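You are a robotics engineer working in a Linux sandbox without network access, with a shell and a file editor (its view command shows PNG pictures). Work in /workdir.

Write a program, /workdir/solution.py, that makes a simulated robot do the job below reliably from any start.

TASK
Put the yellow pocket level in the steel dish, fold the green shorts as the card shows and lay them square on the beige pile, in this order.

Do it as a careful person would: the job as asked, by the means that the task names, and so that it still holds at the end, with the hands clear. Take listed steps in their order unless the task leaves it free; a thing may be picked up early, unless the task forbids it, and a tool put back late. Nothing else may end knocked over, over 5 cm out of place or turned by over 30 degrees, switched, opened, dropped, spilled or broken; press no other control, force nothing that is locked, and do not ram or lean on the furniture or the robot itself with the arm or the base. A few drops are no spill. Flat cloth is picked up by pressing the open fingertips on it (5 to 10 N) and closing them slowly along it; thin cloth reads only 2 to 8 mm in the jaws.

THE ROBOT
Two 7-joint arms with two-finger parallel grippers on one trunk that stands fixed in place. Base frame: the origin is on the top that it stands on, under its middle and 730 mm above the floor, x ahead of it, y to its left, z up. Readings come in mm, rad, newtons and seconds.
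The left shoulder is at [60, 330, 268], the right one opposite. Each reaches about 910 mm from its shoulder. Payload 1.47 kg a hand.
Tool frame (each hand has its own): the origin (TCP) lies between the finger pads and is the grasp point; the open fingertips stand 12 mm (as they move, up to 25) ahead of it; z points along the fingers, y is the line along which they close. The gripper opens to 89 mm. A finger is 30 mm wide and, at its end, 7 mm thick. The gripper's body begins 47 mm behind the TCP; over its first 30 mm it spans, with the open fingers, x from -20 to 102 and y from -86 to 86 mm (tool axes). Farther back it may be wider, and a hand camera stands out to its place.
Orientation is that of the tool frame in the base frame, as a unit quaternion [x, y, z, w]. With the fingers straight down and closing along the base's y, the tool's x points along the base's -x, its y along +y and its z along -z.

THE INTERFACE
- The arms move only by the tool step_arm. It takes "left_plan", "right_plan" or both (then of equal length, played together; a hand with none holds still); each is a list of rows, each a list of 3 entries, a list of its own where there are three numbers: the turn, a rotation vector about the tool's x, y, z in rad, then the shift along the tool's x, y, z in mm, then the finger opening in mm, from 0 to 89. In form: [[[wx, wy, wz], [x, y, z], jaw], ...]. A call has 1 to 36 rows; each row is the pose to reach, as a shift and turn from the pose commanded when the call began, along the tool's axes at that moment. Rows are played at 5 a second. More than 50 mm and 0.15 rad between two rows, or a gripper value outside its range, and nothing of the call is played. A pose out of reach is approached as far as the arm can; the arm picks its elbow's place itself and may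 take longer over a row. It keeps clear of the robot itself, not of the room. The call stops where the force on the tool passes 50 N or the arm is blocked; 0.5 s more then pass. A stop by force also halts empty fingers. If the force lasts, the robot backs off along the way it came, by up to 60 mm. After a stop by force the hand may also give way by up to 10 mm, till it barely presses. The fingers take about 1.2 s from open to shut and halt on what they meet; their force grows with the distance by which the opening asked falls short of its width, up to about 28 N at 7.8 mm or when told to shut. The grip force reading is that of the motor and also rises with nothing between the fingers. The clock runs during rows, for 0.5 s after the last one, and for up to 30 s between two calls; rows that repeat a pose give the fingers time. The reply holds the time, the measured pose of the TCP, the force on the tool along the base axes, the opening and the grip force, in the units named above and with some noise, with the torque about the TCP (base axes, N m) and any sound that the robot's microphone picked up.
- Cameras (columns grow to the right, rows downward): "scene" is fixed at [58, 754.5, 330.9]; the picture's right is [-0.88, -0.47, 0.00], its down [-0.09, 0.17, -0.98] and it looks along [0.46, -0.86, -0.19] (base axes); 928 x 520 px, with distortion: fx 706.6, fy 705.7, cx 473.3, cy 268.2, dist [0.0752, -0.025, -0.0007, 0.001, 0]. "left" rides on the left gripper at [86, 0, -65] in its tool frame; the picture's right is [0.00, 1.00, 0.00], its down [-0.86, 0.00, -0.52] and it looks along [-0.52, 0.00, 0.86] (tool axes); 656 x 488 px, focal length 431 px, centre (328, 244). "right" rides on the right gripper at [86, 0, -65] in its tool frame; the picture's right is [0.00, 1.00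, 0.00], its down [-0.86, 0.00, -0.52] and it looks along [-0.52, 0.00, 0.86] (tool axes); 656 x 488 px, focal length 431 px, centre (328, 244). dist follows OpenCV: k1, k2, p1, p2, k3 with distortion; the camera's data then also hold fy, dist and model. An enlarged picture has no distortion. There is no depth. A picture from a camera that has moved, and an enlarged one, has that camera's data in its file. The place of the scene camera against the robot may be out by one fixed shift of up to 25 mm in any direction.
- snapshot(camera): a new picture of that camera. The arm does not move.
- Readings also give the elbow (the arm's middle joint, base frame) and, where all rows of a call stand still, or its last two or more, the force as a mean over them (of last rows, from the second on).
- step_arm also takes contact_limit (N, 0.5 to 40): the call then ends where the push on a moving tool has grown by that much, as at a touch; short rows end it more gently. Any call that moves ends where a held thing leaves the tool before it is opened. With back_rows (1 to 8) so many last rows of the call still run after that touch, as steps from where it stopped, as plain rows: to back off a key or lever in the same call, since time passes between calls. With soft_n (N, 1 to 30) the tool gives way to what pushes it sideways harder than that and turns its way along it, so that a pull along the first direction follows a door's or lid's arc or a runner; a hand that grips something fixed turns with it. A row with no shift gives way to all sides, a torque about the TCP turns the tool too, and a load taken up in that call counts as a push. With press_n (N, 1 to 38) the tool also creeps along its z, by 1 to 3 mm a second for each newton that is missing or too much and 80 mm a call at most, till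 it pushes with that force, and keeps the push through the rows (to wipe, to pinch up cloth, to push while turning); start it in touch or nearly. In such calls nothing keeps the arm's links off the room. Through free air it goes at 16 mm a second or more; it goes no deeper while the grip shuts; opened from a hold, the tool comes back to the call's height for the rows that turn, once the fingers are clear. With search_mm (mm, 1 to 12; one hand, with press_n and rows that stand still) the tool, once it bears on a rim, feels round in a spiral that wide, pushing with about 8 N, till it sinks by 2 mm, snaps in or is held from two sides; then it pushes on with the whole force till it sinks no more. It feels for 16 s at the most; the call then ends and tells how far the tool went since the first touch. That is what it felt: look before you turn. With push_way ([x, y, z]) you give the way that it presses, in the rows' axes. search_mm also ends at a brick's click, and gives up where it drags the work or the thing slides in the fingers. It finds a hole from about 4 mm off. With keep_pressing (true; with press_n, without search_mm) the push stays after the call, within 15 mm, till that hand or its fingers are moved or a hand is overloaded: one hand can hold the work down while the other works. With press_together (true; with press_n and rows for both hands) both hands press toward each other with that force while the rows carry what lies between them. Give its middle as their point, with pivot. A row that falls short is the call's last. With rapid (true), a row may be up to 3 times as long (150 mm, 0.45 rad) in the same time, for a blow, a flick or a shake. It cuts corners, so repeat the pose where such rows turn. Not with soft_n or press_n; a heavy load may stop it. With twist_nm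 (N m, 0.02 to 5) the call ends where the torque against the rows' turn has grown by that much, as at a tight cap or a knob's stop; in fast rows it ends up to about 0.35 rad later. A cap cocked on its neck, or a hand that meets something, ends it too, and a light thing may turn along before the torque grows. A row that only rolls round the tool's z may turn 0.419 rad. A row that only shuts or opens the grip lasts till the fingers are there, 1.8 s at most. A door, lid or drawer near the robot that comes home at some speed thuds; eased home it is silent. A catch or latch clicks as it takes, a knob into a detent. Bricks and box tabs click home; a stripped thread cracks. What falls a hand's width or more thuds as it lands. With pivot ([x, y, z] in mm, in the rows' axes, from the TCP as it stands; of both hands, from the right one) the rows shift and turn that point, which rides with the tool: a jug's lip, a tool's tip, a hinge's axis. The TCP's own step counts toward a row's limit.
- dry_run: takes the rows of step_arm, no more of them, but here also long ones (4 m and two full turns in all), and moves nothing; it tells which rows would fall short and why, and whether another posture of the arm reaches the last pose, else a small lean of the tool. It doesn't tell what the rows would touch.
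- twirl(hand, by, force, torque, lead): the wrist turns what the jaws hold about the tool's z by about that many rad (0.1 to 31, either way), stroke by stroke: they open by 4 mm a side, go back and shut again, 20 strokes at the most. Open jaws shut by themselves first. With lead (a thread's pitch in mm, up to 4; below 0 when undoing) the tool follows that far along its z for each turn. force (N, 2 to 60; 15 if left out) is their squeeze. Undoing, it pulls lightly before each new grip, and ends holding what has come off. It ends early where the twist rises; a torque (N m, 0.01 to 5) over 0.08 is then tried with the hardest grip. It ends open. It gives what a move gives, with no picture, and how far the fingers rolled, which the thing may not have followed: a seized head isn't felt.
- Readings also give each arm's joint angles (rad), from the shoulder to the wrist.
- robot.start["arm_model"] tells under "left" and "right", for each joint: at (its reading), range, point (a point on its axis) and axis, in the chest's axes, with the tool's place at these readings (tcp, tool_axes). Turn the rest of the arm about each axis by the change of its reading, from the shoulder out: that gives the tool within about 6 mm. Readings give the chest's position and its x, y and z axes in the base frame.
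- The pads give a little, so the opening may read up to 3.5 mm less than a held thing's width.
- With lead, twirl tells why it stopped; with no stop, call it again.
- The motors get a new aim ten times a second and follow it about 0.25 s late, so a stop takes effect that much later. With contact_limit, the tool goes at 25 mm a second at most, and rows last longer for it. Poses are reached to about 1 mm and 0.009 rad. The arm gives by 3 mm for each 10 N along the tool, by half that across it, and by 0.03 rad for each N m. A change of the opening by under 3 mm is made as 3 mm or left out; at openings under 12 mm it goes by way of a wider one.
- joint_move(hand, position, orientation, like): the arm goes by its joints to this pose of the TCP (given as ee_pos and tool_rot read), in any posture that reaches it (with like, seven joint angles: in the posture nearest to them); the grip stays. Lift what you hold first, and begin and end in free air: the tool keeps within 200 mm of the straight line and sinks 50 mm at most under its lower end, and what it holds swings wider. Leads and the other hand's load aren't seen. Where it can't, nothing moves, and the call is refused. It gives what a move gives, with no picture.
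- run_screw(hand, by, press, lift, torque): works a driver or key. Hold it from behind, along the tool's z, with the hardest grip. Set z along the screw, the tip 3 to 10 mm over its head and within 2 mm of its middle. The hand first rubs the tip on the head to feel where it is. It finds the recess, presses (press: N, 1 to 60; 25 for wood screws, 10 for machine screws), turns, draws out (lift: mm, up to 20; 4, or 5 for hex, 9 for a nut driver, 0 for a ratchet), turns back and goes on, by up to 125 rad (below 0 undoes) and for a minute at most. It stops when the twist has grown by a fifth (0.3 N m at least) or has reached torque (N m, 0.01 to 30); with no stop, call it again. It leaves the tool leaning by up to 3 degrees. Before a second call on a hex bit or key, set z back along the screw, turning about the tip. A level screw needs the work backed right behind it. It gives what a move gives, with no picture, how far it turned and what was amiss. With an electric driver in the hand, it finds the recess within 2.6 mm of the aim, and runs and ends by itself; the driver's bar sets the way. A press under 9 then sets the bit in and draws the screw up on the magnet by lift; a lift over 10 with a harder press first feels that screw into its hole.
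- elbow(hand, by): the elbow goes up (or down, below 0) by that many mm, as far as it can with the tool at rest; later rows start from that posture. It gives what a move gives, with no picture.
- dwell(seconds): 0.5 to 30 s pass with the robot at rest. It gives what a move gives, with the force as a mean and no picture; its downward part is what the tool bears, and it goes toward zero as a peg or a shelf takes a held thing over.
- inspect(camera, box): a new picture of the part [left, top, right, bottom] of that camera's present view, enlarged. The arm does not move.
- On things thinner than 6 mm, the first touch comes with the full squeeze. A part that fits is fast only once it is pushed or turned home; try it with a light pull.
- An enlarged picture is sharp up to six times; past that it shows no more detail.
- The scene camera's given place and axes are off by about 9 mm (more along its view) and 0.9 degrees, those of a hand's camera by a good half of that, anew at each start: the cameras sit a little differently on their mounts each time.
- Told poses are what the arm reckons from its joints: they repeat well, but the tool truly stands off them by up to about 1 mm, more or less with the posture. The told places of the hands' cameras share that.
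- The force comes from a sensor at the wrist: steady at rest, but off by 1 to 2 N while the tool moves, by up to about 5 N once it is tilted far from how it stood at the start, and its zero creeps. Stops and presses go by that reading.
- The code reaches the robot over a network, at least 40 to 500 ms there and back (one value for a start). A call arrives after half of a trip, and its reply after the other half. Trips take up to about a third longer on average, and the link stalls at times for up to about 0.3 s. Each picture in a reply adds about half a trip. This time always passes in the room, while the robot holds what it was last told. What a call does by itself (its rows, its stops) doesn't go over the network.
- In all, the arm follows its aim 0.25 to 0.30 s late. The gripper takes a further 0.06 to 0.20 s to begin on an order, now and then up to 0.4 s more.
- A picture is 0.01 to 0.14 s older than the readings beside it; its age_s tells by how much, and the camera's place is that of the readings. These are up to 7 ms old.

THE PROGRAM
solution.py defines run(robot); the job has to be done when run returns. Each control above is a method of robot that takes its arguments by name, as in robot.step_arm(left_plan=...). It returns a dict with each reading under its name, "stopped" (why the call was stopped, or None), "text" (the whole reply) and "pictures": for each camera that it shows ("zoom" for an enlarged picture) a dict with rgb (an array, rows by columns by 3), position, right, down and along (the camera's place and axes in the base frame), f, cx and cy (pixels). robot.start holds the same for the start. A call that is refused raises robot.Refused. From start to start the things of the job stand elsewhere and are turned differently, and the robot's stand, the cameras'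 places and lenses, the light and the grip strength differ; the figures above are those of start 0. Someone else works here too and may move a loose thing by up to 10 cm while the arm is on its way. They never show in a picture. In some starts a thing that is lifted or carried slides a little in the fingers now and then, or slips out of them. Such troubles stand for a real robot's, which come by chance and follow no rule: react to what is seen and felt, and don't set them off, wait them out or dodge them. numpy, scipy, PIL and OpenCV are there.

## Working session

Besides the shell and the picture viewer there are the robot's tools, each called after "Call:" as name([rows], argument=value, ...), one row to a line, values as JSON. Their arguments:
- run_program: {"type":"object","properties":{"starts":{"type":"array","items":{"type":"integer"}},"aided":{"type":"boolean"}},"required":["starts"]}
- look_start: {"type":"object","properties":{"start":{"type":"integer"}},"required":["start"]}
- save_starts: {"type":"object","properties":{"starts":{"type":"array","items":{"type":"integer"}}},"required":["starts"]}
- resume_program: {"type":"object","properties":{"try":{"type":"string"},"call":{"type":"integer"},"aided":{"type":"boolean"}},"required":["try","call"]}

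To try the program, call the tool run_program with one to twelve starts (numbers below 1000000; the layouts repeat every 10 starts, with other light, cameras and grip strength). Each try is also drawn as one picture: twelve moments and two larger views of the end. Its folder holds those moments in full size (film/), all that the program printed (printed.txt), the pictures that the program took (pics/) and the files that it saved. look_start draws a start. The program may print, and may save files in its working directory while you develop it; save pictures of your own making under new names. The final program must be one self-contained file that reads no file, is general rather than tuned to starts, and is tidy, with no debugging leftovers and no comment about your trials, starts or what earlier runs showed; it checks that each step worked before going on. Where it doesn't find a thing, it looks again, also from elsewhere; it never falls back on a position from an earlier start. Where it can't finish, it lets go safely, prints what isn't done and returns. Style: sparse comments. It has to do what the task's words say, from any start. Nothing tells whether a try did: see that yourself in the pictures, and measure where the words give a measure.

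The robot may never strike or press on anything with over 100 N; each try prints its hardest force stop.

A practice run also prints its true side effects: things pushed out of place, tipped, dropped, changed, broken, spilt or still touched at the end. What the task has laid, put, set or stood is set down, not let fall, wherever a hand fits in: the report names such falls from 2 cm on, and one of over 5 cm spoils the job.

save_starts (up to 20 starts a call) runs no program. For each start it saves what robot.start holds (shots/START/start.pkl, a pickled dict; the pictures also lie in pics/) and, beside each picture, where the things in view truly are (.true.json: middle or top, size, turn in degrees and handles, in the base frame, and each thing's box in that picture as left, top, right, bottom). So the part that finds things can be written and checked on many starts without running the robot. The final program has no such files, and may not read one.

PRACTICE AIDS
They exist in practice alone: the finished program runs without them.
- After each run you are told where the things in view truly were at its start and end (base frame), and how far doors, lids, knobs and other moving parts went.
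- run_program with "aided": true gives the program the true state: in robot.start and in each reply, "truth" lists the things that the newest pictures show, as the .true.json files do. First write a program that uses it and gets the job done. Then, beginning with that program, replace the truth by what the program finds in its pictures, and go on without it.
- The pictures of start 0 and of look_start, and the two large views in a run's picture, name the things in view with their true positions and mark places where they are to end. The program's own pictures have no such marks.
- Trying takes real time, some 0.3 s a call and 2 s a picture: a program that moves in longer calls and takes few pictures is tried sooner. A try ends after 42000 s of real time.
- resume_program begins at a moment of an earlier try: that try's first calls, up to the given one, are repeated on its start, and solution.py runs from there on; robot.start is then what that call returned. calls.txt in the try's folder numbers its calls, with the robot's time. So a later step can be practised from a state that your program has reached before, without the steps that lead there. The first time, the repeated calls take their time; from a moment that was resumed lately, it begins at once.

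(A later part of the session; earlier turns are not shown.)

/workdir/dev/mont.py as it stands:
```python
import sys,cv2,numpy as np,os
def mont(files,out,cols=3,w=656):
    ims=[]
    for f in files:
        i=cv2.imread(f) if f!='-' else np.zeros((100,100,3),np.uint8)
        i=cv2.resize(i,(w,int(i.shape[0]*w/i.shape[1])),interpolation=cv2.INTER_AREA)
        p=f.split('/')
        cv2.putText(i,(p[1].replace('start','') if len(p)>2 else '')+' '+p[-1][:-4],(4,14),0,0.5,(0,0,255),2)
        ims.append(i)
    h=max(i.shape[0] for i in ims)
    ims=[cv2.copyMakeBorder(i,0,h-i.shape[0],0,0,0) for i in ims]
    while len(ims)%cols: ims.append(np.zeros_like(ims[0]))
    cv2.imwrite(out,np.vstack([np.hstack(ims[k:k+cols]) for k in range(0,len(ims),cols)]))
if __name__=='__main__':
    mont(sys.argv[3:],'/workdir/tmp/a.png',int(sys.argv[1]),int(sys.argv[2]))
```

View /workdir/tmp/a.png

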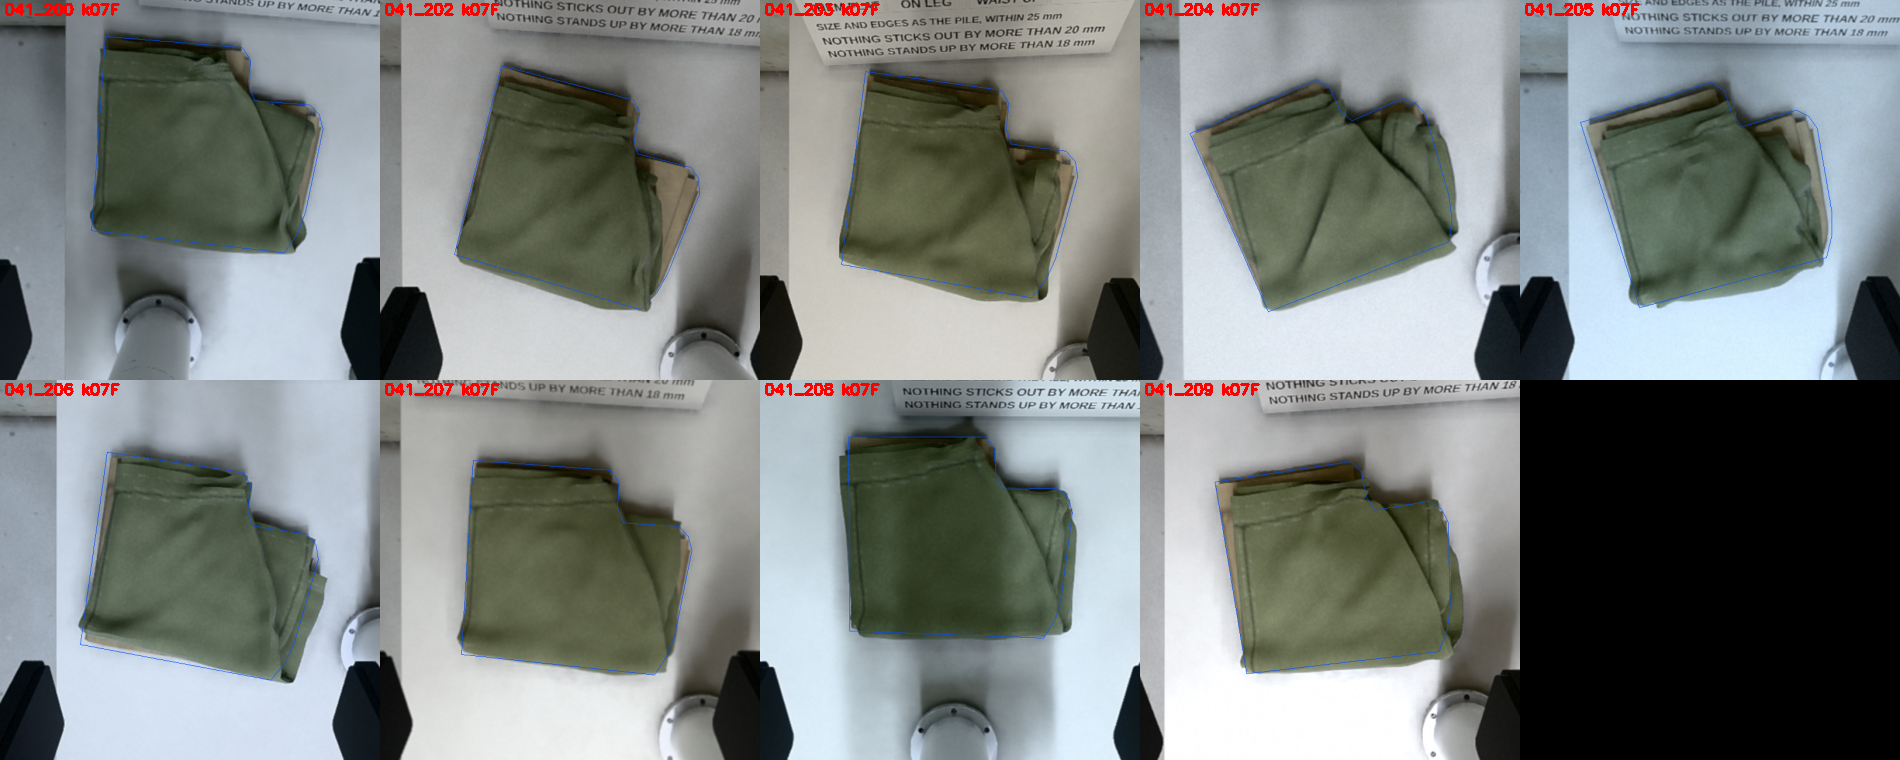

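```bash
cd /workdir; python3 - <<'EOF'
s=open('tmp/fm.py').read()
s=s.replace("""re.findall(r'^track \\S+ \\S+ \\((\\S+?),(\\S+?),(\\S+?)\\)',L,re.M)""","""re.findall(r'^track .* \\((\\S+?),(\\S+?),(\\S+?)\\)$',L,re.M)""")
open('tmp/fm.py','w').write(s)
EOF
python3 tmp/fm.py 041; for s in 200 202 203 204 205 206 207 208 209; do echo "## $s"; sed -n '/^leg on leg/,/TROUBLE/p' runs/041_start$s/log.txt | grep -v "   q \| touch \|  pat " | awk '/place/{if(n++>0)next} /track askew/{if(m++>0)next} {print}' | cut -c1-230; done
```

```text
200 left edge +2.7° y+1 | waist +1.8° x256 | fold -1.3° x-12 | box [ -14.6 -296.1] [261.4   6.1] minrect [276.5 300.2] 1.3
202 left edge +1.2° y-6 | waist -0.6° x247 | fold -4.4° x-15 | box [ -21.9 -278.1] [249.  -2.] minrect [270.7 276.2] -0.1
203 left edge -2.4° y-1 | waist -1.9° x249 | fold -6.9° x-15 | box [ -24.7 -285.2] [251.2   2.6] minrect [272.2 287. ] -1.7
204 left edge -4.7° y-11 | waist -0.3° x250 | fold -5.1° x-16 | box [ -28.  -315.1] [251.    0.3] minrect [268.2 308.2] -4.9
205 left edge -5.5° y-11 | waist -3.7° x238 | fold -6.0° x-17 | box [ -27.  -277.5] [242.5   6.6] minrect [262.4 273.9] -6.6
206 left edge -6.4° y-11 | waist -1.6° x265 | fold -5.8° x2 | box [ -16.  -319.2] [267.5   2.5] minrect [266.9 315.3] -5.9
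207 left edge +1.2° y-1 | waist +0.4° x257 | fold -3.7° x-7 | box [ -13.2 -290.6] [258.2   3.8] minrect [270.7 294. ] -0.7
208 left edge +4.6° y+4 | waist +4.3° x258 | fold -0.4° x-12 | box [ -13.6 -310.9] [284.   12.5] minrect [299.6 316.2] 3.8
209 left edge -4.8° y-13 | waist -5.6° x248 | fold -5.8° x-14 | box [ -21.8 -309.8] [252.8   2.9] minrect [259.6 305.9] -6.0
## 200
leg on leg (626,-208,-51.2) length 478 width 264 area 112647 [-184.1   -1.4 -245.9   -1.4 -263.9   -2.3 -271.    -2.7]
   slant 26 drawn 7 [-245.5  -26. ] [-271.5 -213.9]
   pinched t=280.1 real=6091 | l [455, -35, 31] g10.5 F[1.0, -1.1, 8.5] | r [293, -128, 31] g10.8 F[0.4, 1.2, 9.4]
track (223,419,-1.1) (223,419,-1.1) (223,419,-1.1) (223,419,-1.1) (223,419,-1.1) (225,421,-4.1) (225,421,-4.1)
   carried t=286.9 real=6314 | l [521, 381, 322] g9.7 F[-0.4, -0.5, -1.5] | r [491, 193, 318] g9.2 F[0.3, 0.5, -2.0]
   carried t=290.1 real=6423 | l [263, 388, 85] g9.7 F[0.5, -1.4, 0.3] | r [234, 198, 79] g9.7 F[2.0, 1.6, -1.0]
   drawn t=291.7 real=6596 | l [263, 387, 85] g9.7 F[0.4, -1.3, 0.3] | r [234, 198, 79] g9.7 F[2.0, 1.4, -0.9]
== k07F t=303.8 real=6734 area 68240
      T green work s centre=[326,279,44] own_corners=[[378,124,39],[359,144,34],[446,252,64],[468,244,44]] top_z=78 lies_open=0.28
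      T folded beige centre=[345,255,24] yaw=-95
   bare []
   proud [  7.6 -11.9  -5.6   0.5] size [  2.  -11.4] turn 2.0 miss 5.4
== k08F t=329.4 real=7136 area 69530
      T green work s centre=[326,280,42] own_corners=[[384,122,38],[358,143,34],[442,253,50],[470,243,38]] top_z=66 lies_open=0.29
      T folded beige centre=[345,255,24] yaw=-95
   bare []
   proud [  7.9 -10.2  -4.9   2.4] size [ 3.  -7.8] turn 2.4 miss 4.4
PASSED
TROUBLE once more
## 202
leg on leg (626,119,-17.6) length 478 width 269 area 116257 [-190.    -2.6 -246.9   -0.1 -269.3   -1.5 -278.8   -4.8]
   slant 26 drawn 14 [-245.5  -26. ] [-271.5 -219.3]
   pinched t=329.8 real=5562 | l [386, 168, 30] g9.6 F[-0.4, -0.2, 8.2] | r [302, -5, 30] g8.9 F[0.5, 0.9, 8.8]
track (239,666,-10.4) (238,670,-10.5) (236,674,-10.7) (235,678,-10.9) (235,678,-10.9) (238,679,-13.9) (237,679,-13.9)
   carried t=337.6 real=5820 | l [523, 582, 320] g8.2 F[-1.7, -4.4, -0.6] | r [464, 396, 312] g7.6 F[1.7, 3.2, -0.8]
   carried t=340.9 real=5929 | l [267, 628, 82] g8.2 F[0.4, -0.4, -0.6] | r [212, 440, 78] g7.6 F[0.3, 0.1, 1.0]
      T green work s centre=[314,516,50] own_corners=[[352,414,40],[339,424,35],[426,437,66],[431,449,44]] top_z=97 lies_open=0.22
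   drawn t=343.8 real=6058 | l [265, 639, 83] g8.2 F[0.1, -1.5, -0.3] | r [207, 452, 78] g7.6 F[0.4, -0.5, 1.0]
   !! refused jump right [ 300. -440.  400.]
== k07F t=358.7 real=6218 area 62612
      T green work s centre=[306,525,46] own_corners=[[347,416,50],[338,425,39],[418,444,68],[424,454,46]] top_z=86 lies_open=0.26
      T folded beige centre=[326,499,24] yaw=-104
   bare [(5407, 0)]
   proud [ 15.2 -27.1 -17.5  -6.7] size [ -2.3 -33.7] turn -1.2 miss 10.6
TROUBLE the shorts don't lie neatly on the pile
## 203
leg on leg (616,194,-10.7) length 486 width 269 area 117797 [-186.5   -1.6 -240.9    0.8 -269.1   -3.4 -287.4   -5.6]
   slant 25 drawn 9 [-245.9  -26. ] [-271.1 -219.1]
   pinched t=313.7 real=5444 | l [372, 214, 30] g10.8 F[1.1, -1.2, 8.4] | r [310, 31, 30] g10.8 F[0.4, 0.4, 8.4]
track (248,680,-10.9) (244,676,-4.1) (240,671,2.7) (237,666,9.5) (244,676,-4.5) (246,678,-7.5) (246,678,-7.2)
   carried t=322.2 real=5709 | l [534, 592, 320] g10.4 F[-0.2, -0.9, -1.3] | r [471, 407, 316] g10.4 F[1.3, 0.0, -1.4]
   carried t=325.5 real=5810 | l [280, 642, 84] g10.4 F[0.5, -0.9, -0.2] | r [219, 454, 78] g10.0 F[1.7, -0.2, 0.0]
   drawn t=329.2 real=5927 | l [280, 642, 83] g10.4 F[-0.1, -1.1, -0.1] | r [240, 448, 77] g10.0 F[1.0, -0.5, 0.5]
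== k07F t=342.9 real=6048 area 65432
      T green work s centre=[334,532,46] own_corners=[[388,381,58],[320,424,43],[459,466,55],[463,486,43]] top_z=83 lies_open=0.28
      T folded beige centre=[355,509,24] yaw=-98
   bare []
   proud [ 15.9 -20.5 -13.2   1.7] size [  2.7 -18.8] turn -1.3 miss 7.4
== k08F t=373.6 real=6571 area 66809
      T green work s centre=[334,532,44] own_corners=[[389,380,43],[319,424,44],[461,463,39],[468,482,36]] top_z=79 lies_open=0.3
      T folded beige centre=[355,509,24] yaw=-98
   bare []
   proud [ 17.6 -21.2 -14.7  -1. ] size [  2.9 -22.2] turn -0.7 miss 6.3
TROUBLE the shorts don't lie neatly on the pile
## 204
leg on leg (612,206,-7.3) length 496 width 256 area 115045 [-196.    -1.6 -238.7    2.2 -255.8   -2.1 -263.6   12.4]
   slant 26 drawn 172 [-245.5  -26. ] [-271.5 -205.8]
   pinched t=321.9 real=5710 | l [366, 210, 31] g10.1 F[-0.6, 0.5, 9.9] | r [319, 38, 32] g12.9 F[0.1, -0.6, 10.4]
track (174,612,5.3) (165,625,11.8) (156,638,18.5) (148,650,25.4) (153,661,11.4) (154,664,8.4) (21,687,23.8)
   carried t=329.6 real=5948 | l [471, 608, 320] g8.8 F[-0.2, -2.7, 0.3] | r [462, 428, 312] g9.1 F[0.8, 2.6, -1.8]
   carried t=332.9 real=6065 | l [216, 583, 81] g8.8 F[0.9, -0.5, 0.9] | r [208, 401, 77] g9.1 F[0.9, 0.7, 0.0]
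      T green work s centre=[288,491,35] own_corners=[[359,392,8],[299,411,1],[412,434,18],[418,457,8]] top_z=93 lies_open=0.22
   drawn t=336.9 real=6252 | l [197, 638, 81] g8.8 F[0.5, -0.5, 0.9] | r [209, 455, 77] g9.1 F[1.7, 0.6, 0.3]
      T green work s centre=[279,545,40] own_corners=[[365,421,19],[303,435,3],[404,502,13],[409,522,8]] top_z=93 lies_open=0.24
   drawn t=345.9 real=6651 | l [69, 672, 81] g8.8 F[1.3, -0.4, 0.3] | r [325, 270, 165] g44.4 F[0.0, -0.1, 0.4]
== k07F t=357.3 real=6736 area 69316
      T green work s centre=[171,599,44] own_corners=[[288,510,62],[277,454,33],[308,589,48],[315,606,42]] top_z=77 lies_open=0.29
      T folded beige centre=[202,598,24] yaw=-67
   bare [(3070, 2)]
   proud [ 18.8   7.6 -14.6  -3.4] size [4.2 4.2] turn -2.7 miss 4.3
== k08F t=390.1 real=7246 area 69786
      T green work s centre=[171,599,43] own_corners=[[281,500,61],[278,453,34],[310,589,44],[317,607,38]] top_z=75 lies_open=0.29
      T folded beige centre=[202,598,24] yaw=-67
   bare [(3043, 1)]
   proud [ 21.    8.7 -14.8  -3.4] size [6.2 5.3] turn -2.6 miss 4.1
TROUBLE the shorts don't lie neatly on the pile
## 205
leg on leg (605,181,-7.9) length 463 width 259 area 110258 [-188.7    0.5 -239.4    0.5 -259.4   -2.3 -271.1   -3.6]
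   slant 26 drawn 51 [-245.5  -26. ] [-271.5 -209.4]
   pinched t=298.6 real=5548 | l [362, 187, 30] g9.2 F[1.6, -1.5, 9.1] | r [309, 14, 30] g8.8 F[0.5, 0.1, 8.9]
   ?? left hand would fall short: row 10 (row 10: the arm would meet the other arm; short by 12.0 mm and 0.0 rad; another posture of the arm reaches the last pose)
track (231,653,-4.7) (213,649,7.9) (196,644,20.5) (182,639,32.9) (185,651,18.9) (186,653,15.9) (185,652,17.6)
   carried t=307.0 real=5838 | l [521, 598, 320] g7.5 F[0.0, -1.2, -0.9] | r [483, 416, 316] g7.2 F[-0.1, 0.3, -1.6]
   carried t=310.2 real=5945 | l [264, 618, 83] g7.5 F[1.1, -0.6, 0.4] | r [225, 436, 77] g7.2 F[1.2, 0.2, 0.7]
      T green work s centre=[322,518,48] own_corners=[[359,423,37],[343,445,42],[451,445,51],[453,460,41]] top_z=96 lies_open=0.24
   drawn t=313.2 real=6072 | l [228, 634, 84] g7.5 F[0.9, -1.3, -0.2] | r [266, 450, 77] g7.2 F[0.3, 0.1, 1.6]
== k07F t=326.8 real=6226 area 61050
      T green work s centre=[317,551,47] own_corners=[[396,452,38],[368,463,40],[462,530,51],[459,537,41]] top_z=85 lies_open=0.27
      T folded beige centre=[355,545,24] yaw=-73
   bare [(3611, -5), (3582, -3)]
   proud [ 20.1 -28.7 -23.7   2.8] size [ -3.6 -25.9] turn -4.8 miss 12.1
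TROUBLE the shorts don't lie neatly on the pile
## 206
leg on leg (610,193,-11.3) length 471 width 271 area 114918 [-188.8    0.6 -243.     0.5 -271.    -2.6 -288.    -2.7]
   slant 12 drawn 194 [-252.6  -26. ] [-264.4 -221. ]
   pinched t=259.7 real=4884 | l [360, 216, 29] g9.2 F[-0.3, -0.3, 8.7] | r [310, 31, 32] g11.1 F[1.2, 1.5, 8.2]
track (136,556,16.0) (136,556,16.0) (136,556,16.0) (136,556,16.0) (136,556,16.0) (137,558,13.0) (75,766,-7.9)
   carried t=266.3 real=5084 | l [429, 607, 321] g9.2 F[-0.4, -1.5, -0.4] | r [470, 416, 314] g8.4 F[0.0, 1.7, -1.5]
   carried t=269.4 real=5189 | l [182, 536, 83] g9.2 F[1.0, -2.3, -0.1] | r [222, 343, 79] g8.4 F[-0.2, 2.6, 0.3]
   drawn t=271.1 real=5253 | l [182, 536, 82] g9.2 F[0.8, -2.0, 0.1] | r [222, 343, 79] g8.4 F[-0.2, 2.6, 0.3]
      T green work s centre=[277,454,26] own_corners=[[381,352,12],[326,347,2],[428,432,21],[411,437,13]] top_z=86 lies_open=0.27
   drawn t=280.2 real=5562 | l [108, 730, 83] g9.2 F[0.4, -1.4, -0.2] | r [342, 175, 137] g44.3 F[0.1, -0.1, 0.5]
== k07F t=289.7 real=5640 area 69631
      T green work s centre=[171,608,42] own_corners=[[225,450,35],[168,424,25],[303,540,56],[298,539,44]] top_z=74 lies_open=0.31
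      T folded beige centre=[182,597,24] yaw=-98
   bare []
   proud [ 4.4 13.1  0.8  0.3] size [ 5.2 13.4] turn -0.6 miss 6.0
== k08F t=316.1 real=6013 area 70572
      T green work s centre=[170,608,41] own_corners=[[225,450,35],[169,424,23],[306,537,45],[300,538,38]] top_z=65 lies_open=0.32
      T folded beige centre=[182,597,24] yaw=-98
   bare []
   proud [ 7.9 13.3  1.2 -1.8] size [ 9.1 11.6] turn -1.8 miss 5.4
PASSED
TROUBLE once more
## 207
leg on leg (610,204,-9.6) length 489 width 273 area 121562 [-197.7    0.3 -251.6    0.  -273.1   -0.5 -288.1   -3.1]
   slant 23 drawn 31 [-246.9  -26. ] [-270.1 -223.1]
   pinched t=265.2 real=4962 | l [364, 218, 31] g12.1 F[0.1, 0.4, 10.5] | r [311, 31, 30] g11.7 F[0.6, 0.8, 8.7]
track (214,649,-3.1) (206,655,-2.2) (197,661,-1.4) (189,667,-0.6) (189,667,-0.6) (191,669,-3.6) (191,669,-3.5)
   carried t=272.1 real=5170 | l [507, 602, 320] g8.4 F[-0.4, -0.4, -1.2] | r [473, 406, 315] g10.8 F[0.9, 1.0, -1.6]
   carried t=275.2 real=5279 | l [249, 615, 82] g8.8 F[0.5, -0.6, 0.2] | r [214, 417, 78] g10.8 F[1.4, 0.0, -0.1]
      T green work s centre=[317,509,46] own_corners=[[384,363,22],[353,416,36],[436,458,60],[443,463,36]] top_z=89 lies_open=0.26
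   drawn t=277.5 real=5365 | l [226, 635, 83] g8.8 F[0.7, -1.0, -0.2] | r [200, 436, 78] g10.8 F[1.0, -0.6, -0.3]
== k07F t=290.8 real=5494 area 69563
      T green work s centre=[295,529,43] own_corners=[[371,375,38],[346,416,34],[417,482,60],[424,487,36]] top_z=79 lies_open=0.29
      T folded beige centre=[310,507,24] yaw=-94
   bare []
   proud [  6.4 -15.3  -8.1   0.6] size [ -1.7 -14.7] turn 1.1 miss 5.3
== k08F t=318.8 real=5890 area 70487
      T green work s centre=[295,529,42] own_corners=[[374,375,38],[343,418,34],[428,476,47],[424,487,33]] top_z=67 lies_open=0.3
      T folded beige centre=[310,507,24] yaw=-94
   bare []
   proud [  6.  -15.2  -7.5  -0.4] size [ -1.5 -15.6] turn 1.2 miss 4.7
PASSED
TROUBLE once more
## 208
leg on leg (629,-210,-51.8) length 475 width 272 area 117430 [-195.6   -1.4 -253.1    0.4 -271.5   -3.3 -289.2  -10.5]
   slant 24 drawn 7 [-246.6  -26. ] [-270.4 -221.5]
   pinched t=278.0 real=5757 | l [458, -33, 30] g7.6 F[0.1, -2.2, 8.6] | r [289, -133, 31] g10.5 F[-0.7, 1.7, 8.9]
track (235,470,3.4) (235,470,3.4) (235,470,3.4) (235,470,3.4) (235,470,3.4) (237,472,0.4) (237,472,0.5)
   carried t=285.5 real=5995 | l [532, 456, 324] g7.1 F[0.0, -0.5, -1.3] | r [522, 258, 319] g8.8 F[0.4, 0.5, -1.5]
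   carried t=288.7 real=6109 | l [275, 441, 85] g7.1 F[0.7, -1.4, -0.2] | r [266, 243, 80] g9.2 F[1.6, 1.4, 0.0]
   drawn t=290.5 real=6192 | l [275, 441, 85] g7.1 F[0.7, -1.5, -0.2] | r [266, 243, 79] g9.2 F[1.6, 1.5, -0.2]
== k07F t=301.8 real=6320 area 74369
      T green work s centre=[349,336,43] own_corners=[[429,192,46],[394,194,33],[498,302,44],[488,331,40]] top_z=73 lies_open=0.31
      T folded beige centre=[369,318,24] yaw=-90
   bare []
   proud [ 5.6  3.6 15.3  7.8] size [20.9 11.5] turn 4.1 miss 3.9
== k08F t=330.3 real=6849 area 75273
      T green work s centre=[349,336,42] own_corners=[[431,192,46],[393,193,33],[498,298,34],[489,331,37]] top_z=65 lies_open=0.31
      T folded beige centre=[369,318,24] yaw=-90
   bare []
   proud [ 6.3  4.8 18.2  8.7] size [24.5 13.4] turn 4.0 miss 3.7
TROUBLE the shorts don't lie neatly on the pile
## 209
leg on leg (630,116,-20.6) length 478 width 278 area 122050 [-197.2   -1.6 -253.5    1.7 -277.8   -6.2 -300.8  -10.8]
   slant 16 drawn 26 [-250.7  -26. ] [-266.3 -227.8]
   pinched t=285.0 real=5181 | l [389, 179, 30] g8.0 F[-0.7, 1.0, 8.5] | r [304, -1, 30] g8.0 F[1.4, 0.0, 10.6]
track (174,633,2.5) (164,631,10.4) (156,630,18.3) (149,628,26.2) (153,639,12.2) (154,642,9.2) (154,642,9.3)
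   carried t=292.4 real=5439 | l [472, 614, 321] g7.7 F[0.0, -2.1, -1.0] | r [463, 412, 316] g8.0 F[0.3, 1.2, -3.1]
   carried t=295.7 real=5573 | l [214, 603, 83] g7.7 F[0.6, -0.8, -0.9] | r [205, 400, 79] g8.0 F[1.3, 1.4, -0.2]
      T green work s centre=[291,497,48] own_corners=[[388,380,42],[336,393,37],[416,455,61],[415,458,41]] top_z=95 lies_open=0.25
   drawn t=299.0 real=5729 | l [198, 618, 83] g7.7 F[0.0, -1.2, -0.9] | r [222, 416, 80] g7.7 F[0.4, -0.2, 1.0]
== k07F t=312.3 real=5864 area 70261
      T green work s centre=[282,513,44] own_corners=[[389,399,51],[337,393,34],[413,489,60],[412,486,42]] top_z=75 lies_open=0.29
      T folded beige centre=[306,510,24] yaw=-81
   bare [(3857, 6)]
   proud [ 14.5   3.2 -13.6  -1.3] size [0.9 1.9] turn -0.4 miss 6.3
== k08F t=342.1 real=6281 area 70676
      T green work s centre=[282,513,43] own_corners=[[390,399,47],[337,393,34],[420,486,51],[415,486,36]] top_z=72 lies_open=0.29
      T folded beige centre=[306,510,24] yaw=-81
   bare []
   proud [ 14.6   3.4 -13.   -0.8] size [1.6 2.6] turn -0.5 miss 6.1
PASSED
TROUBLE once more
```

View /workdir/tmp/a.png

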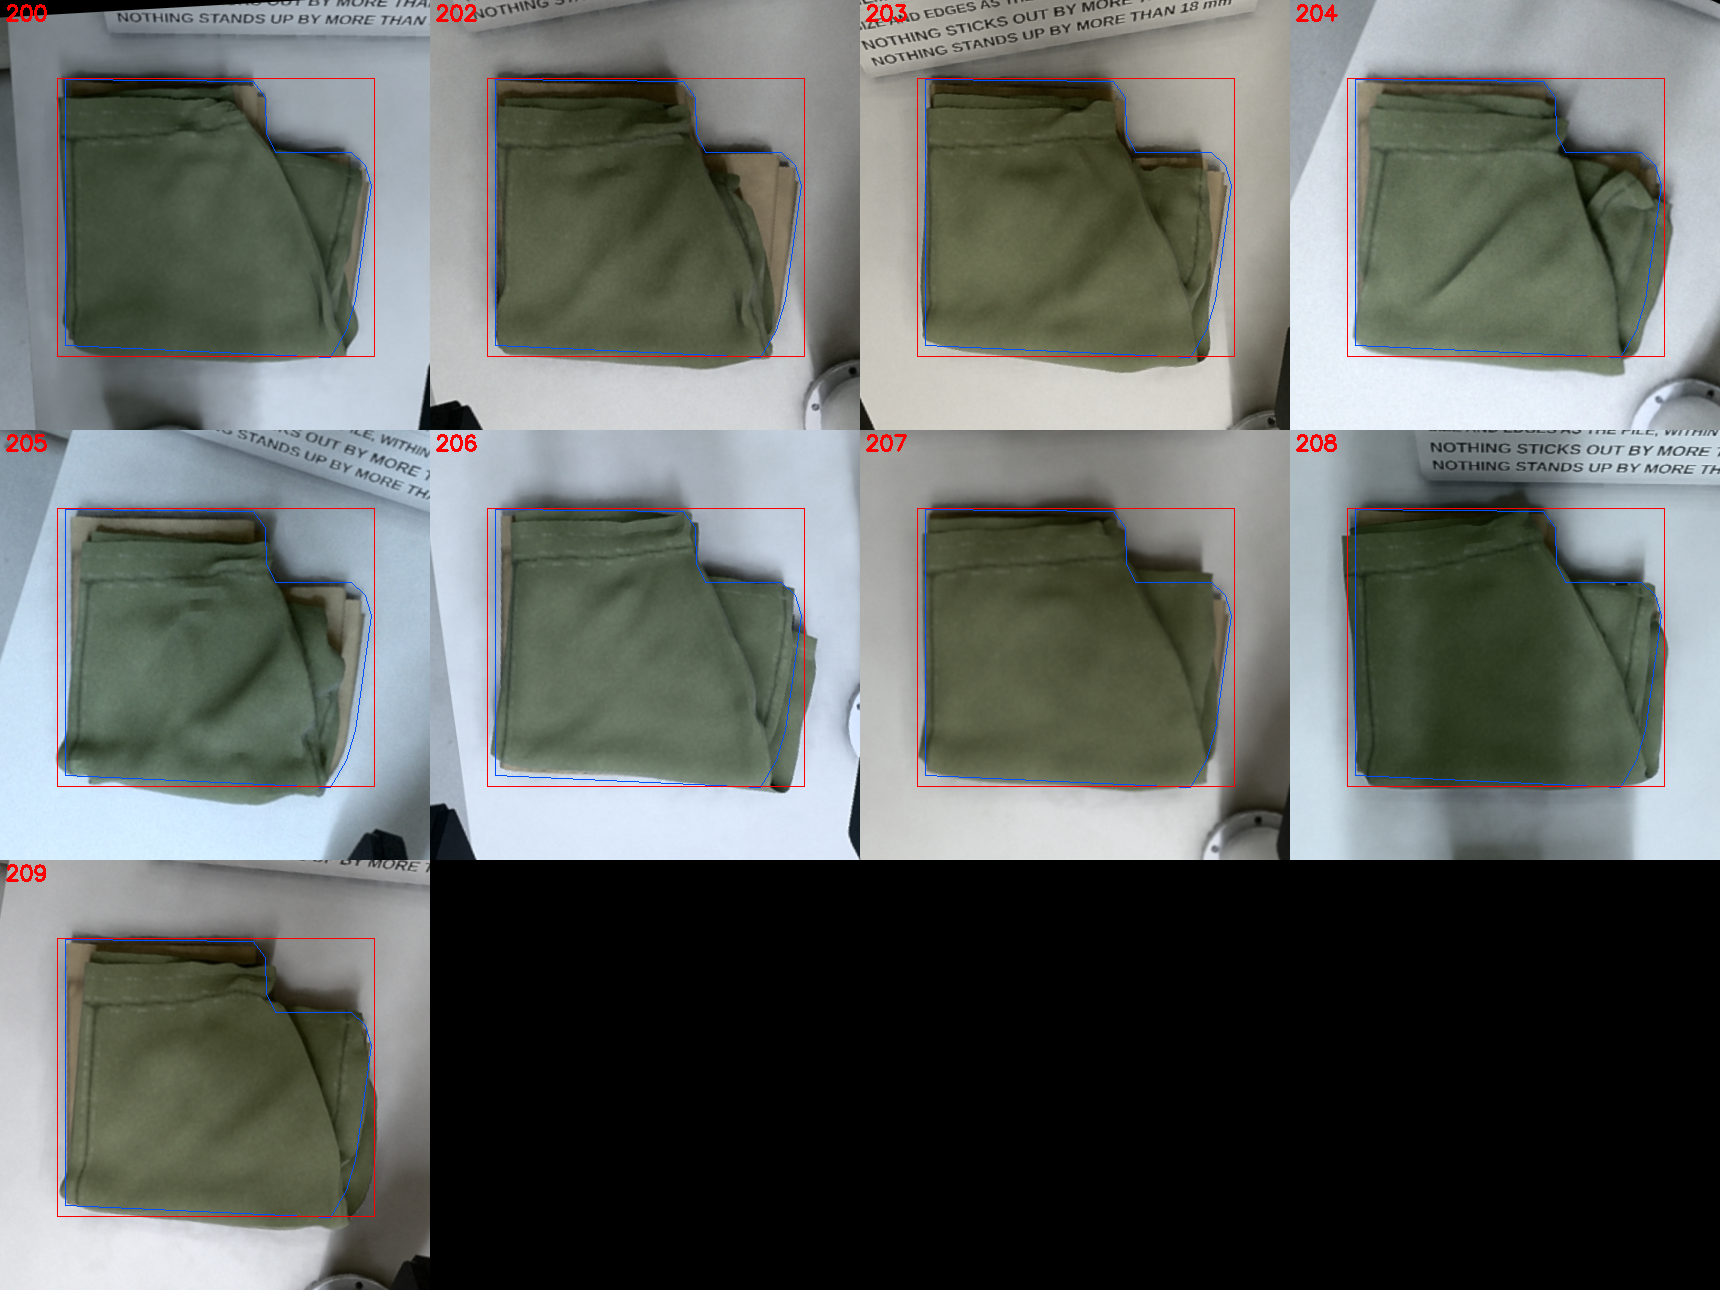

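```bash
cd /workdir; python3 dev/mont.py 7 270 runs/041_start201/k*.png runs/041_start214/k*.png; cp tmp/a.png tmp/b.png; python3 dev/mont.py 5 330 runs/041_start216/k*.png; for s in 201; do grep -v "   q \| touch \|  pat \|place \|beige" runs/041_start$s/log.txt | sed -n '/k01A/,/k09T/p' | cut -c1-210; done
```

```text
== k01A t=57.4 real=173 area 58527
      T green work s centre=[303,218,27] own_corners=[[271,243,1],[242,140,1],[433,172,2],[341,286,1]] top_z=97 lies_open=0.24
   corner right [457.9 170.7] -> [463.9 173.9] 113
   pinched t=76.3 real=703 | r [439, 189, 29] g4.0 F[-2.2, -0.7, 8.9]
   q
   carried t=84.8 real=947 | r [495, -398, 299] g3.2 F[-0.8, 0.3, -0.7]
== k02T t=87.8 real=1032 area 89785
      T green work s centre=[396,-262,66] own_corners=[[217,-41,5],[344,-253,6],[527,-419,259],[525,-277,29]] top_z=294 lies_open=0.35
   corner left [231.3 -12.2] -> [228.3   1.9] 129
   pinched t=104.6 real=1572 | l [239, -26, 29] g6.4 F[-1.5, -1.0, 7.9] | r [495, -398, 299] g3.2 F[-0.5, 0.2, -1.0]
   carried t=108.4 real=1688 | l [294, 180, 516] g4.0 F[-0.4, -0.8, -0.7] | r [295, -296, 518] g3.2 F[-0.3, 0.2, -1.6]
      T green work s centre=[297,-96,330] own_corners=[[283,171,476],[269,-221,44],[316,-322,478],[363,-127,247]] top_z=513 lies_open=0.21
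   carried t=110.7 real=1755 | l [206, 165, 501] g4.0 F[0.0, -0.8, -1.0] | r [205, -285, 501] g3.2 F[-0.1, 0.7, -1.6]
   carried t=114.9 real=1897 | l [589, 184, 74] g4.0 F[0.0, 0.2, 0.0] | r [590, -305, 76] g3.2 F[-0.6, -0.4, 0.4]
== k03B t=121.8 real=2103 area 143812
      T green work s centre=[522,-99,13] own_corners=[[580,177,32],[228,-220,11],[643,-356,5],[612,-133,2]] top_z=67 lies_open=0.59
   q
   carried t=133.2 real=2913 | l [379, 529, 302] g4.0 F[-0.2, -0.3, -1.0]
== k04T t=136.2 real=2994 area 87932
      T green work s centre=[332,280,63] own_corners=[[368,523,259],[219,5,15],[304,84,1],[379,327,2]] top_z=293 lies_open=0.34
   corner right [218.8   5.4] -> [223.4  -2.9] 97
   pinched t=149.5 real=3356 | l [379, 529, 302] g4.0 F[-0.2, -0.6, -0.9] | r [238, 25, 27] g10.4 F[0.0, 0.5, 8.9]
   carried t=153.5 real=3462 | l [280, 224, 521] g4.0 F[-0.3, -0.2, -1.0] | r [282, -256, 517] g9.2 F[-0.3, 0.2, -1.3]
      T green work s centre=[283,-1,277] own_corners=[[271,217,478],[278,-273,507],[291,-160,49],[354,152,108]] top_z=518 lies_open=0.18
   carried t=155.2 real=3499 | l [190, 210, 500] g4.0 F[-0.2, -0.1, -1.2] | r [190, -239, 501] g9.2 F[0.0, 0.1, -1.2]
   carried t=159.4 real=3606 | l [573, 231, 74] g4.0 F[-0.2, -0.1, 0.2] | r [570, -259, 72] g9.2 F[-0.6, -0.4, -0.1]
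== k05B t=166.2 real=3745 area 151544
      T green work s centre=[454,1,12] own_corners=[[563,225,35],[567,-277,63],[232,-152,19],[321,150,2]] top_z=74 lies_open=0.62
== k06H t=172.7 real=3810 area 153843
      T green work s centre=[453,1,11] own_corners=[[563,225,35],[523,-262,8],[232,-152,19],[321,150,2]] top_z=69 lies_open=0.62
   corner left [281.8 169.2] -> [283.9 170. ] 122
   corner right [ 227.4 -155.8] -> [ 233.  -162.1] 97
   pinched t=187.1 real=4051 | l [302, 142, 28] g10.4 F[1.0, 0.3, 8.7] | r [258, -138, 28] g4.0 F[2.1, 0.6, 8.0]
   carried t=191.1 real=4167 | l [281, 158, 557] g10.0 F[0.4, -0.4, -1.3] | r [319, -110, 554] g3.6 F[-0.6, -0.1, -1.6]
   carried t=192.1 real=4192 | l [278, 167, 560] g10.0 F[0.0, -0.6, -1.3] | r [318, -116, 560] g3.6 F[-0.2, -0.2, -1.6]
   carried t=193.1 real=4212 | l [276, 172, 560] g10.0 F[0.1, -2.6, -1.1] | r [318, -121, 561] g3.6 F[-0.6, 2.2, -1.6]
      T green work s centre=[296,28,329] own_corners=[[308,208,104],[366,-159,104],[318,-129,561],[248,174,530]] top_z=580 lies_open=0.14
   carried t=195.4 real=4266 | l [69, 143, 507] g10.0 F[0.5, -3.4, -1.1] | r [110, -151, 508] g3.6 F[-0.7, 2.9, -1.8]
   carried t=199.7 real=4385 | l [520, 211, 33] g10.0 F[-0.1, -4.3, 0.3] | r [560, -86, 36] g3.6 F[-2.1, 3.0, 4.5]
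== k07C t=209.4 real=4522 area 196606
      T green work s centre=[350,30,9] own_corners=[[158,214,1],[200,-242,6],[596,-77,17],[510,217,45]] top_z=46 lies_open=0.8
spread (571,84,15.1) area 196606 widths [243.5 229.9 264.6 241.5] hems [-426.   52. -454.  -12.]
   stroked t=221.4 real=4650 | r [157, 11, 28] g20.0 F[0.8, 2.0, 4.6]
   hems [-452.    8. -460.  -14.]
   pinched t=245.9 real=4939 | l [160, -32, 28] g4.0 F[0.2, 0.5, 8.1] | r [547, 80, 28] g7.6 F[-2.2, -1.5, 9.2]
   carried t=248.9 real=5019 | l [154, 90, 376] g4.0 F[0.8, -0.4, -2.1] | r [561, 32, 313] g7.2 F[-1.6, -0.1, -1.1]
      T green work s centre=[336,60,212] own_corners=[[110,94,118],[81,64,116],[546,27,132],[541,89,149]] top_z=365 lies_open=0.15
   !! stopped in row 4 (right hand): the held thing left the tool; the commanded pose is now the measured one
   carried t=250.5 real=5057 | l [136, -35, 350] g4.0 F[-0.1, 0.0, -1.5] | r [544, -93, 282] g0.0 F[-0.2, -0.2, -0.3]
TROUBLE the cloth slipped out of the fingers
   q
   carried t=259.6 real=5282 | l [358, 197, 80] g4.0 F[-0.2, -0.3, -0.1]
== k08A t=265.1 real=5340 area 50261
      T green work s centre=[287,64,27] own_corners=[[231,136,2],[214,133,2],[256,-68,9],[316,72,2]] top_z=85 lies_open=0.2
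   corner right [408.7 207.6] -> [416.8 205.5] 106
   pinched t=279.2 real=5554 | r [392, 200, 29] g3.6 F[-0.2, 0.1, 8.3]
   q
   carried t=286.7 real=5727 | r [496, -402, 298] g3.6 F[-0.2, 0.2, -1.8]
== k09T t=289.8 real=5795 area 43557
```

View /workdir/tmp/b.png

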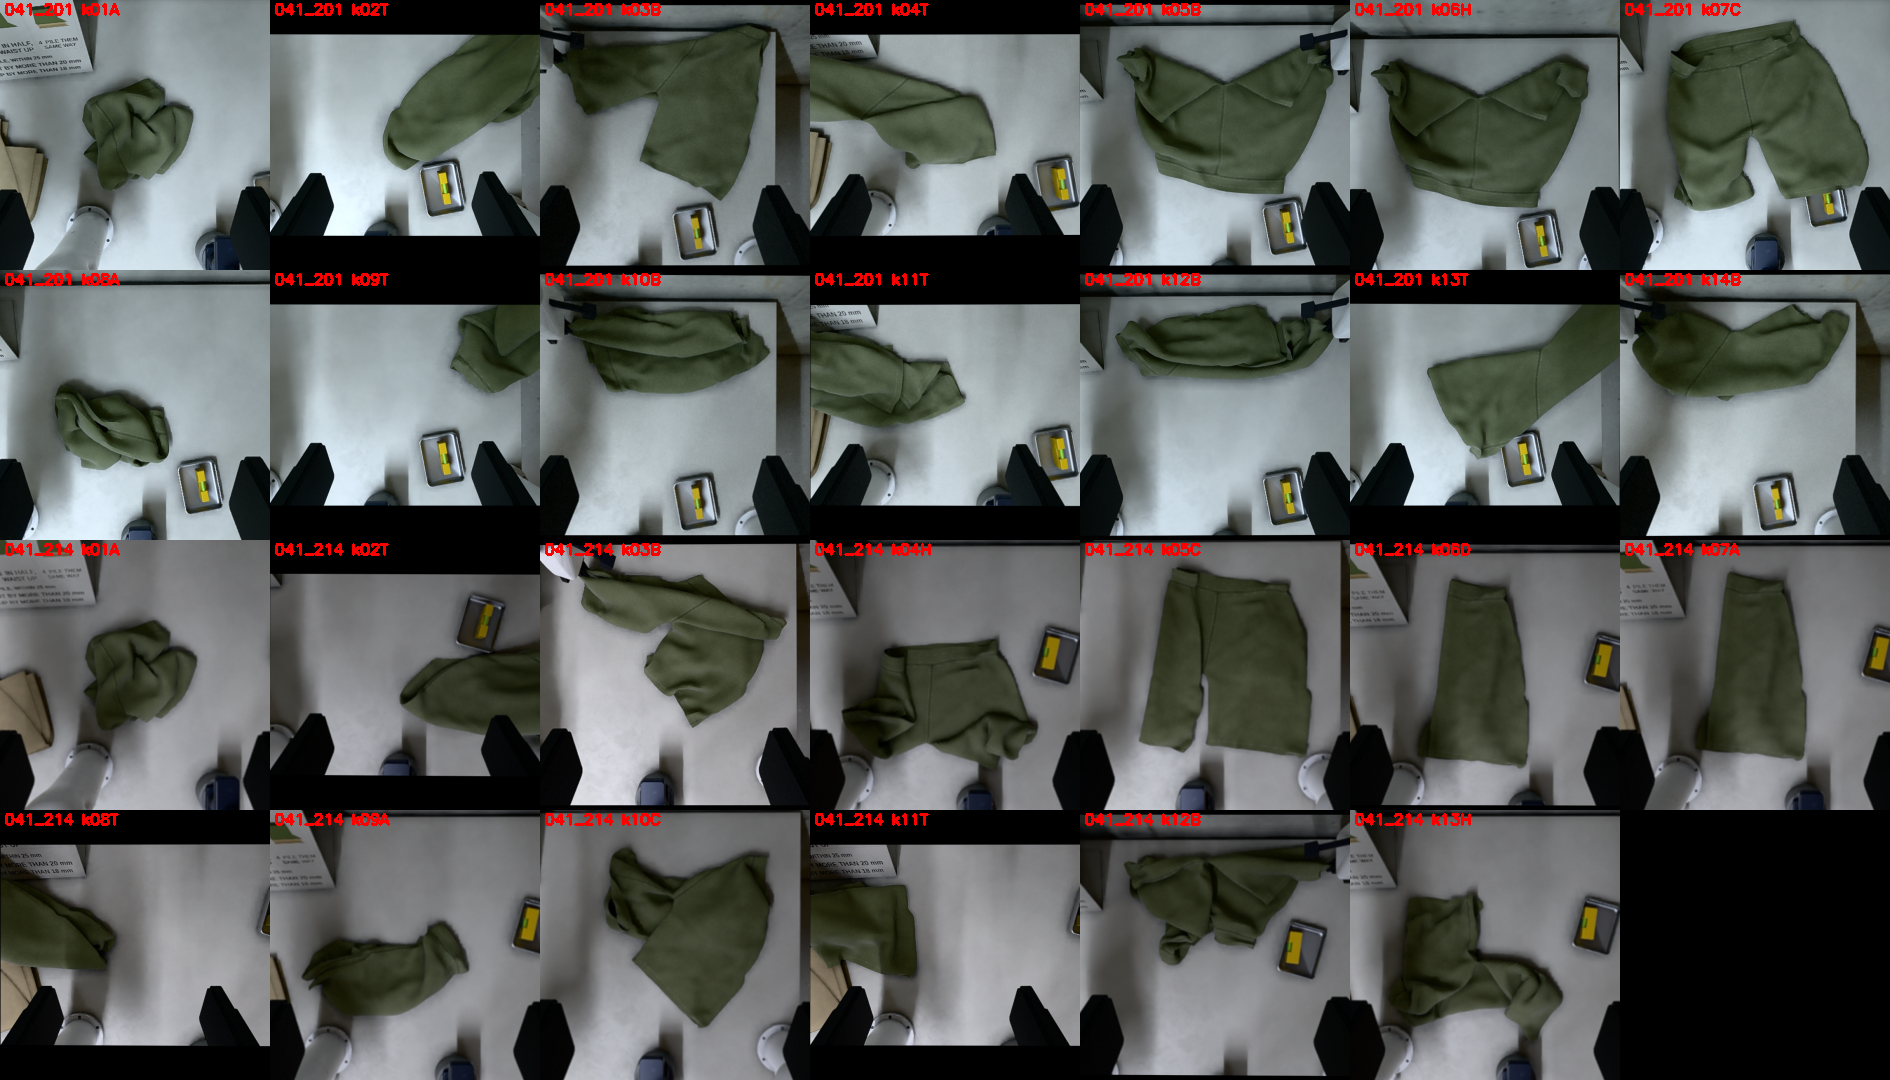

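View /workdir/tmp/a.png

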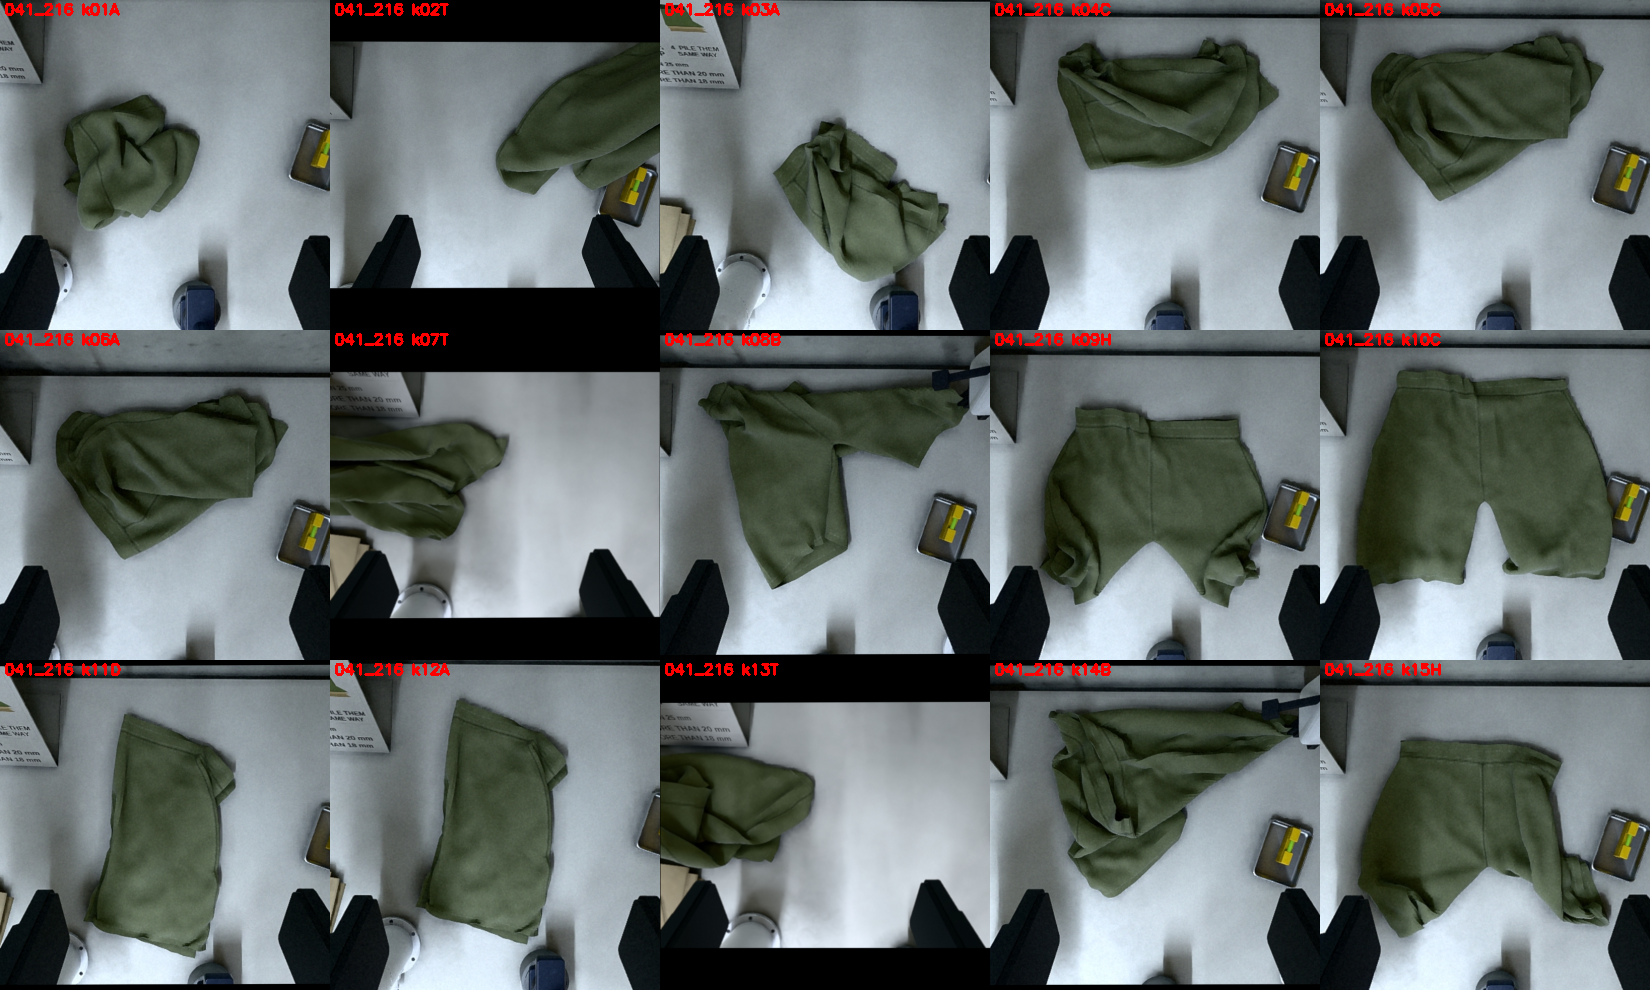

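```bash
cd /workdir; f=""; for s in 200 202 203 204 205 206 207 208 209; do f="$f $(ls runs/041_start$s/k*.png | grep -v 'k0[1-7]' | grep -v 'F.png' | tail -n +2 )"; done; python3 dev/mont.py 7 270 $f; grep -h "^== k" runs/041_*/log.txt runs/039_*/log.txt | awk '{t=substr($2,4,1); a[t]=a[t] " " int($6/1000)} END{for(k in a) print k, a[k]}'
```

```text
A  56 77 58 50 59 69 57 74 59 77 56 68 56 79 57 78 61 59 83 61 64 58 78 58 104 65 58 73 111 114 56 83 57 80 58 65 76 58 88 79 58 59 82 58 78 55 80 58 76 56 114 114 114 114 59 79 58 80 57 75
B  128 125 143 151 92 82 100 120 107 138 110 122 99 103 110 138 116 131 90 139 140 128 121 112 94 131 123 135 78 124 143 74 152 116 84 135 89 126 126 128 101 98 122 77 74 131 95 110 84 107 110 126 126 138 134 78 93 122 109 77 119
C  202 196 211 218 193 207 209 220 203 218 175 130 97 111 205 172 214 216 218 215 204 212 205 222 218 216 183
D  112 116 117 115 110 114 121 117 122 103 113 123 115 115 115 119 114 117 117 122 120 108
F  68 69 62 65 66 69 69 61 69 70 69 70 74 75 70 70 74 75 70 71 67 67 78 73 69 70 70 70 68 68 71 71 72 65 66
T  72 86 89 87 43 75 99 77 73 94 94 73 38 69 88 79 93 90 41 82 58 86 94 64 50 57 76 71 67 81 78 86 76 87 76 76 79 82 86 49 61 83 73 77 92 79 77 90 76 79 65 75 78 91 84 86 92 62 83 102 73 76 86 85
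H  118 153 149 106 168 104 134 118 119 138 148 158 128 137 138 138 116 93 155 146 136 122 143 141 163 133 129 165 150 124 135 66 114 131 137 125 140
```

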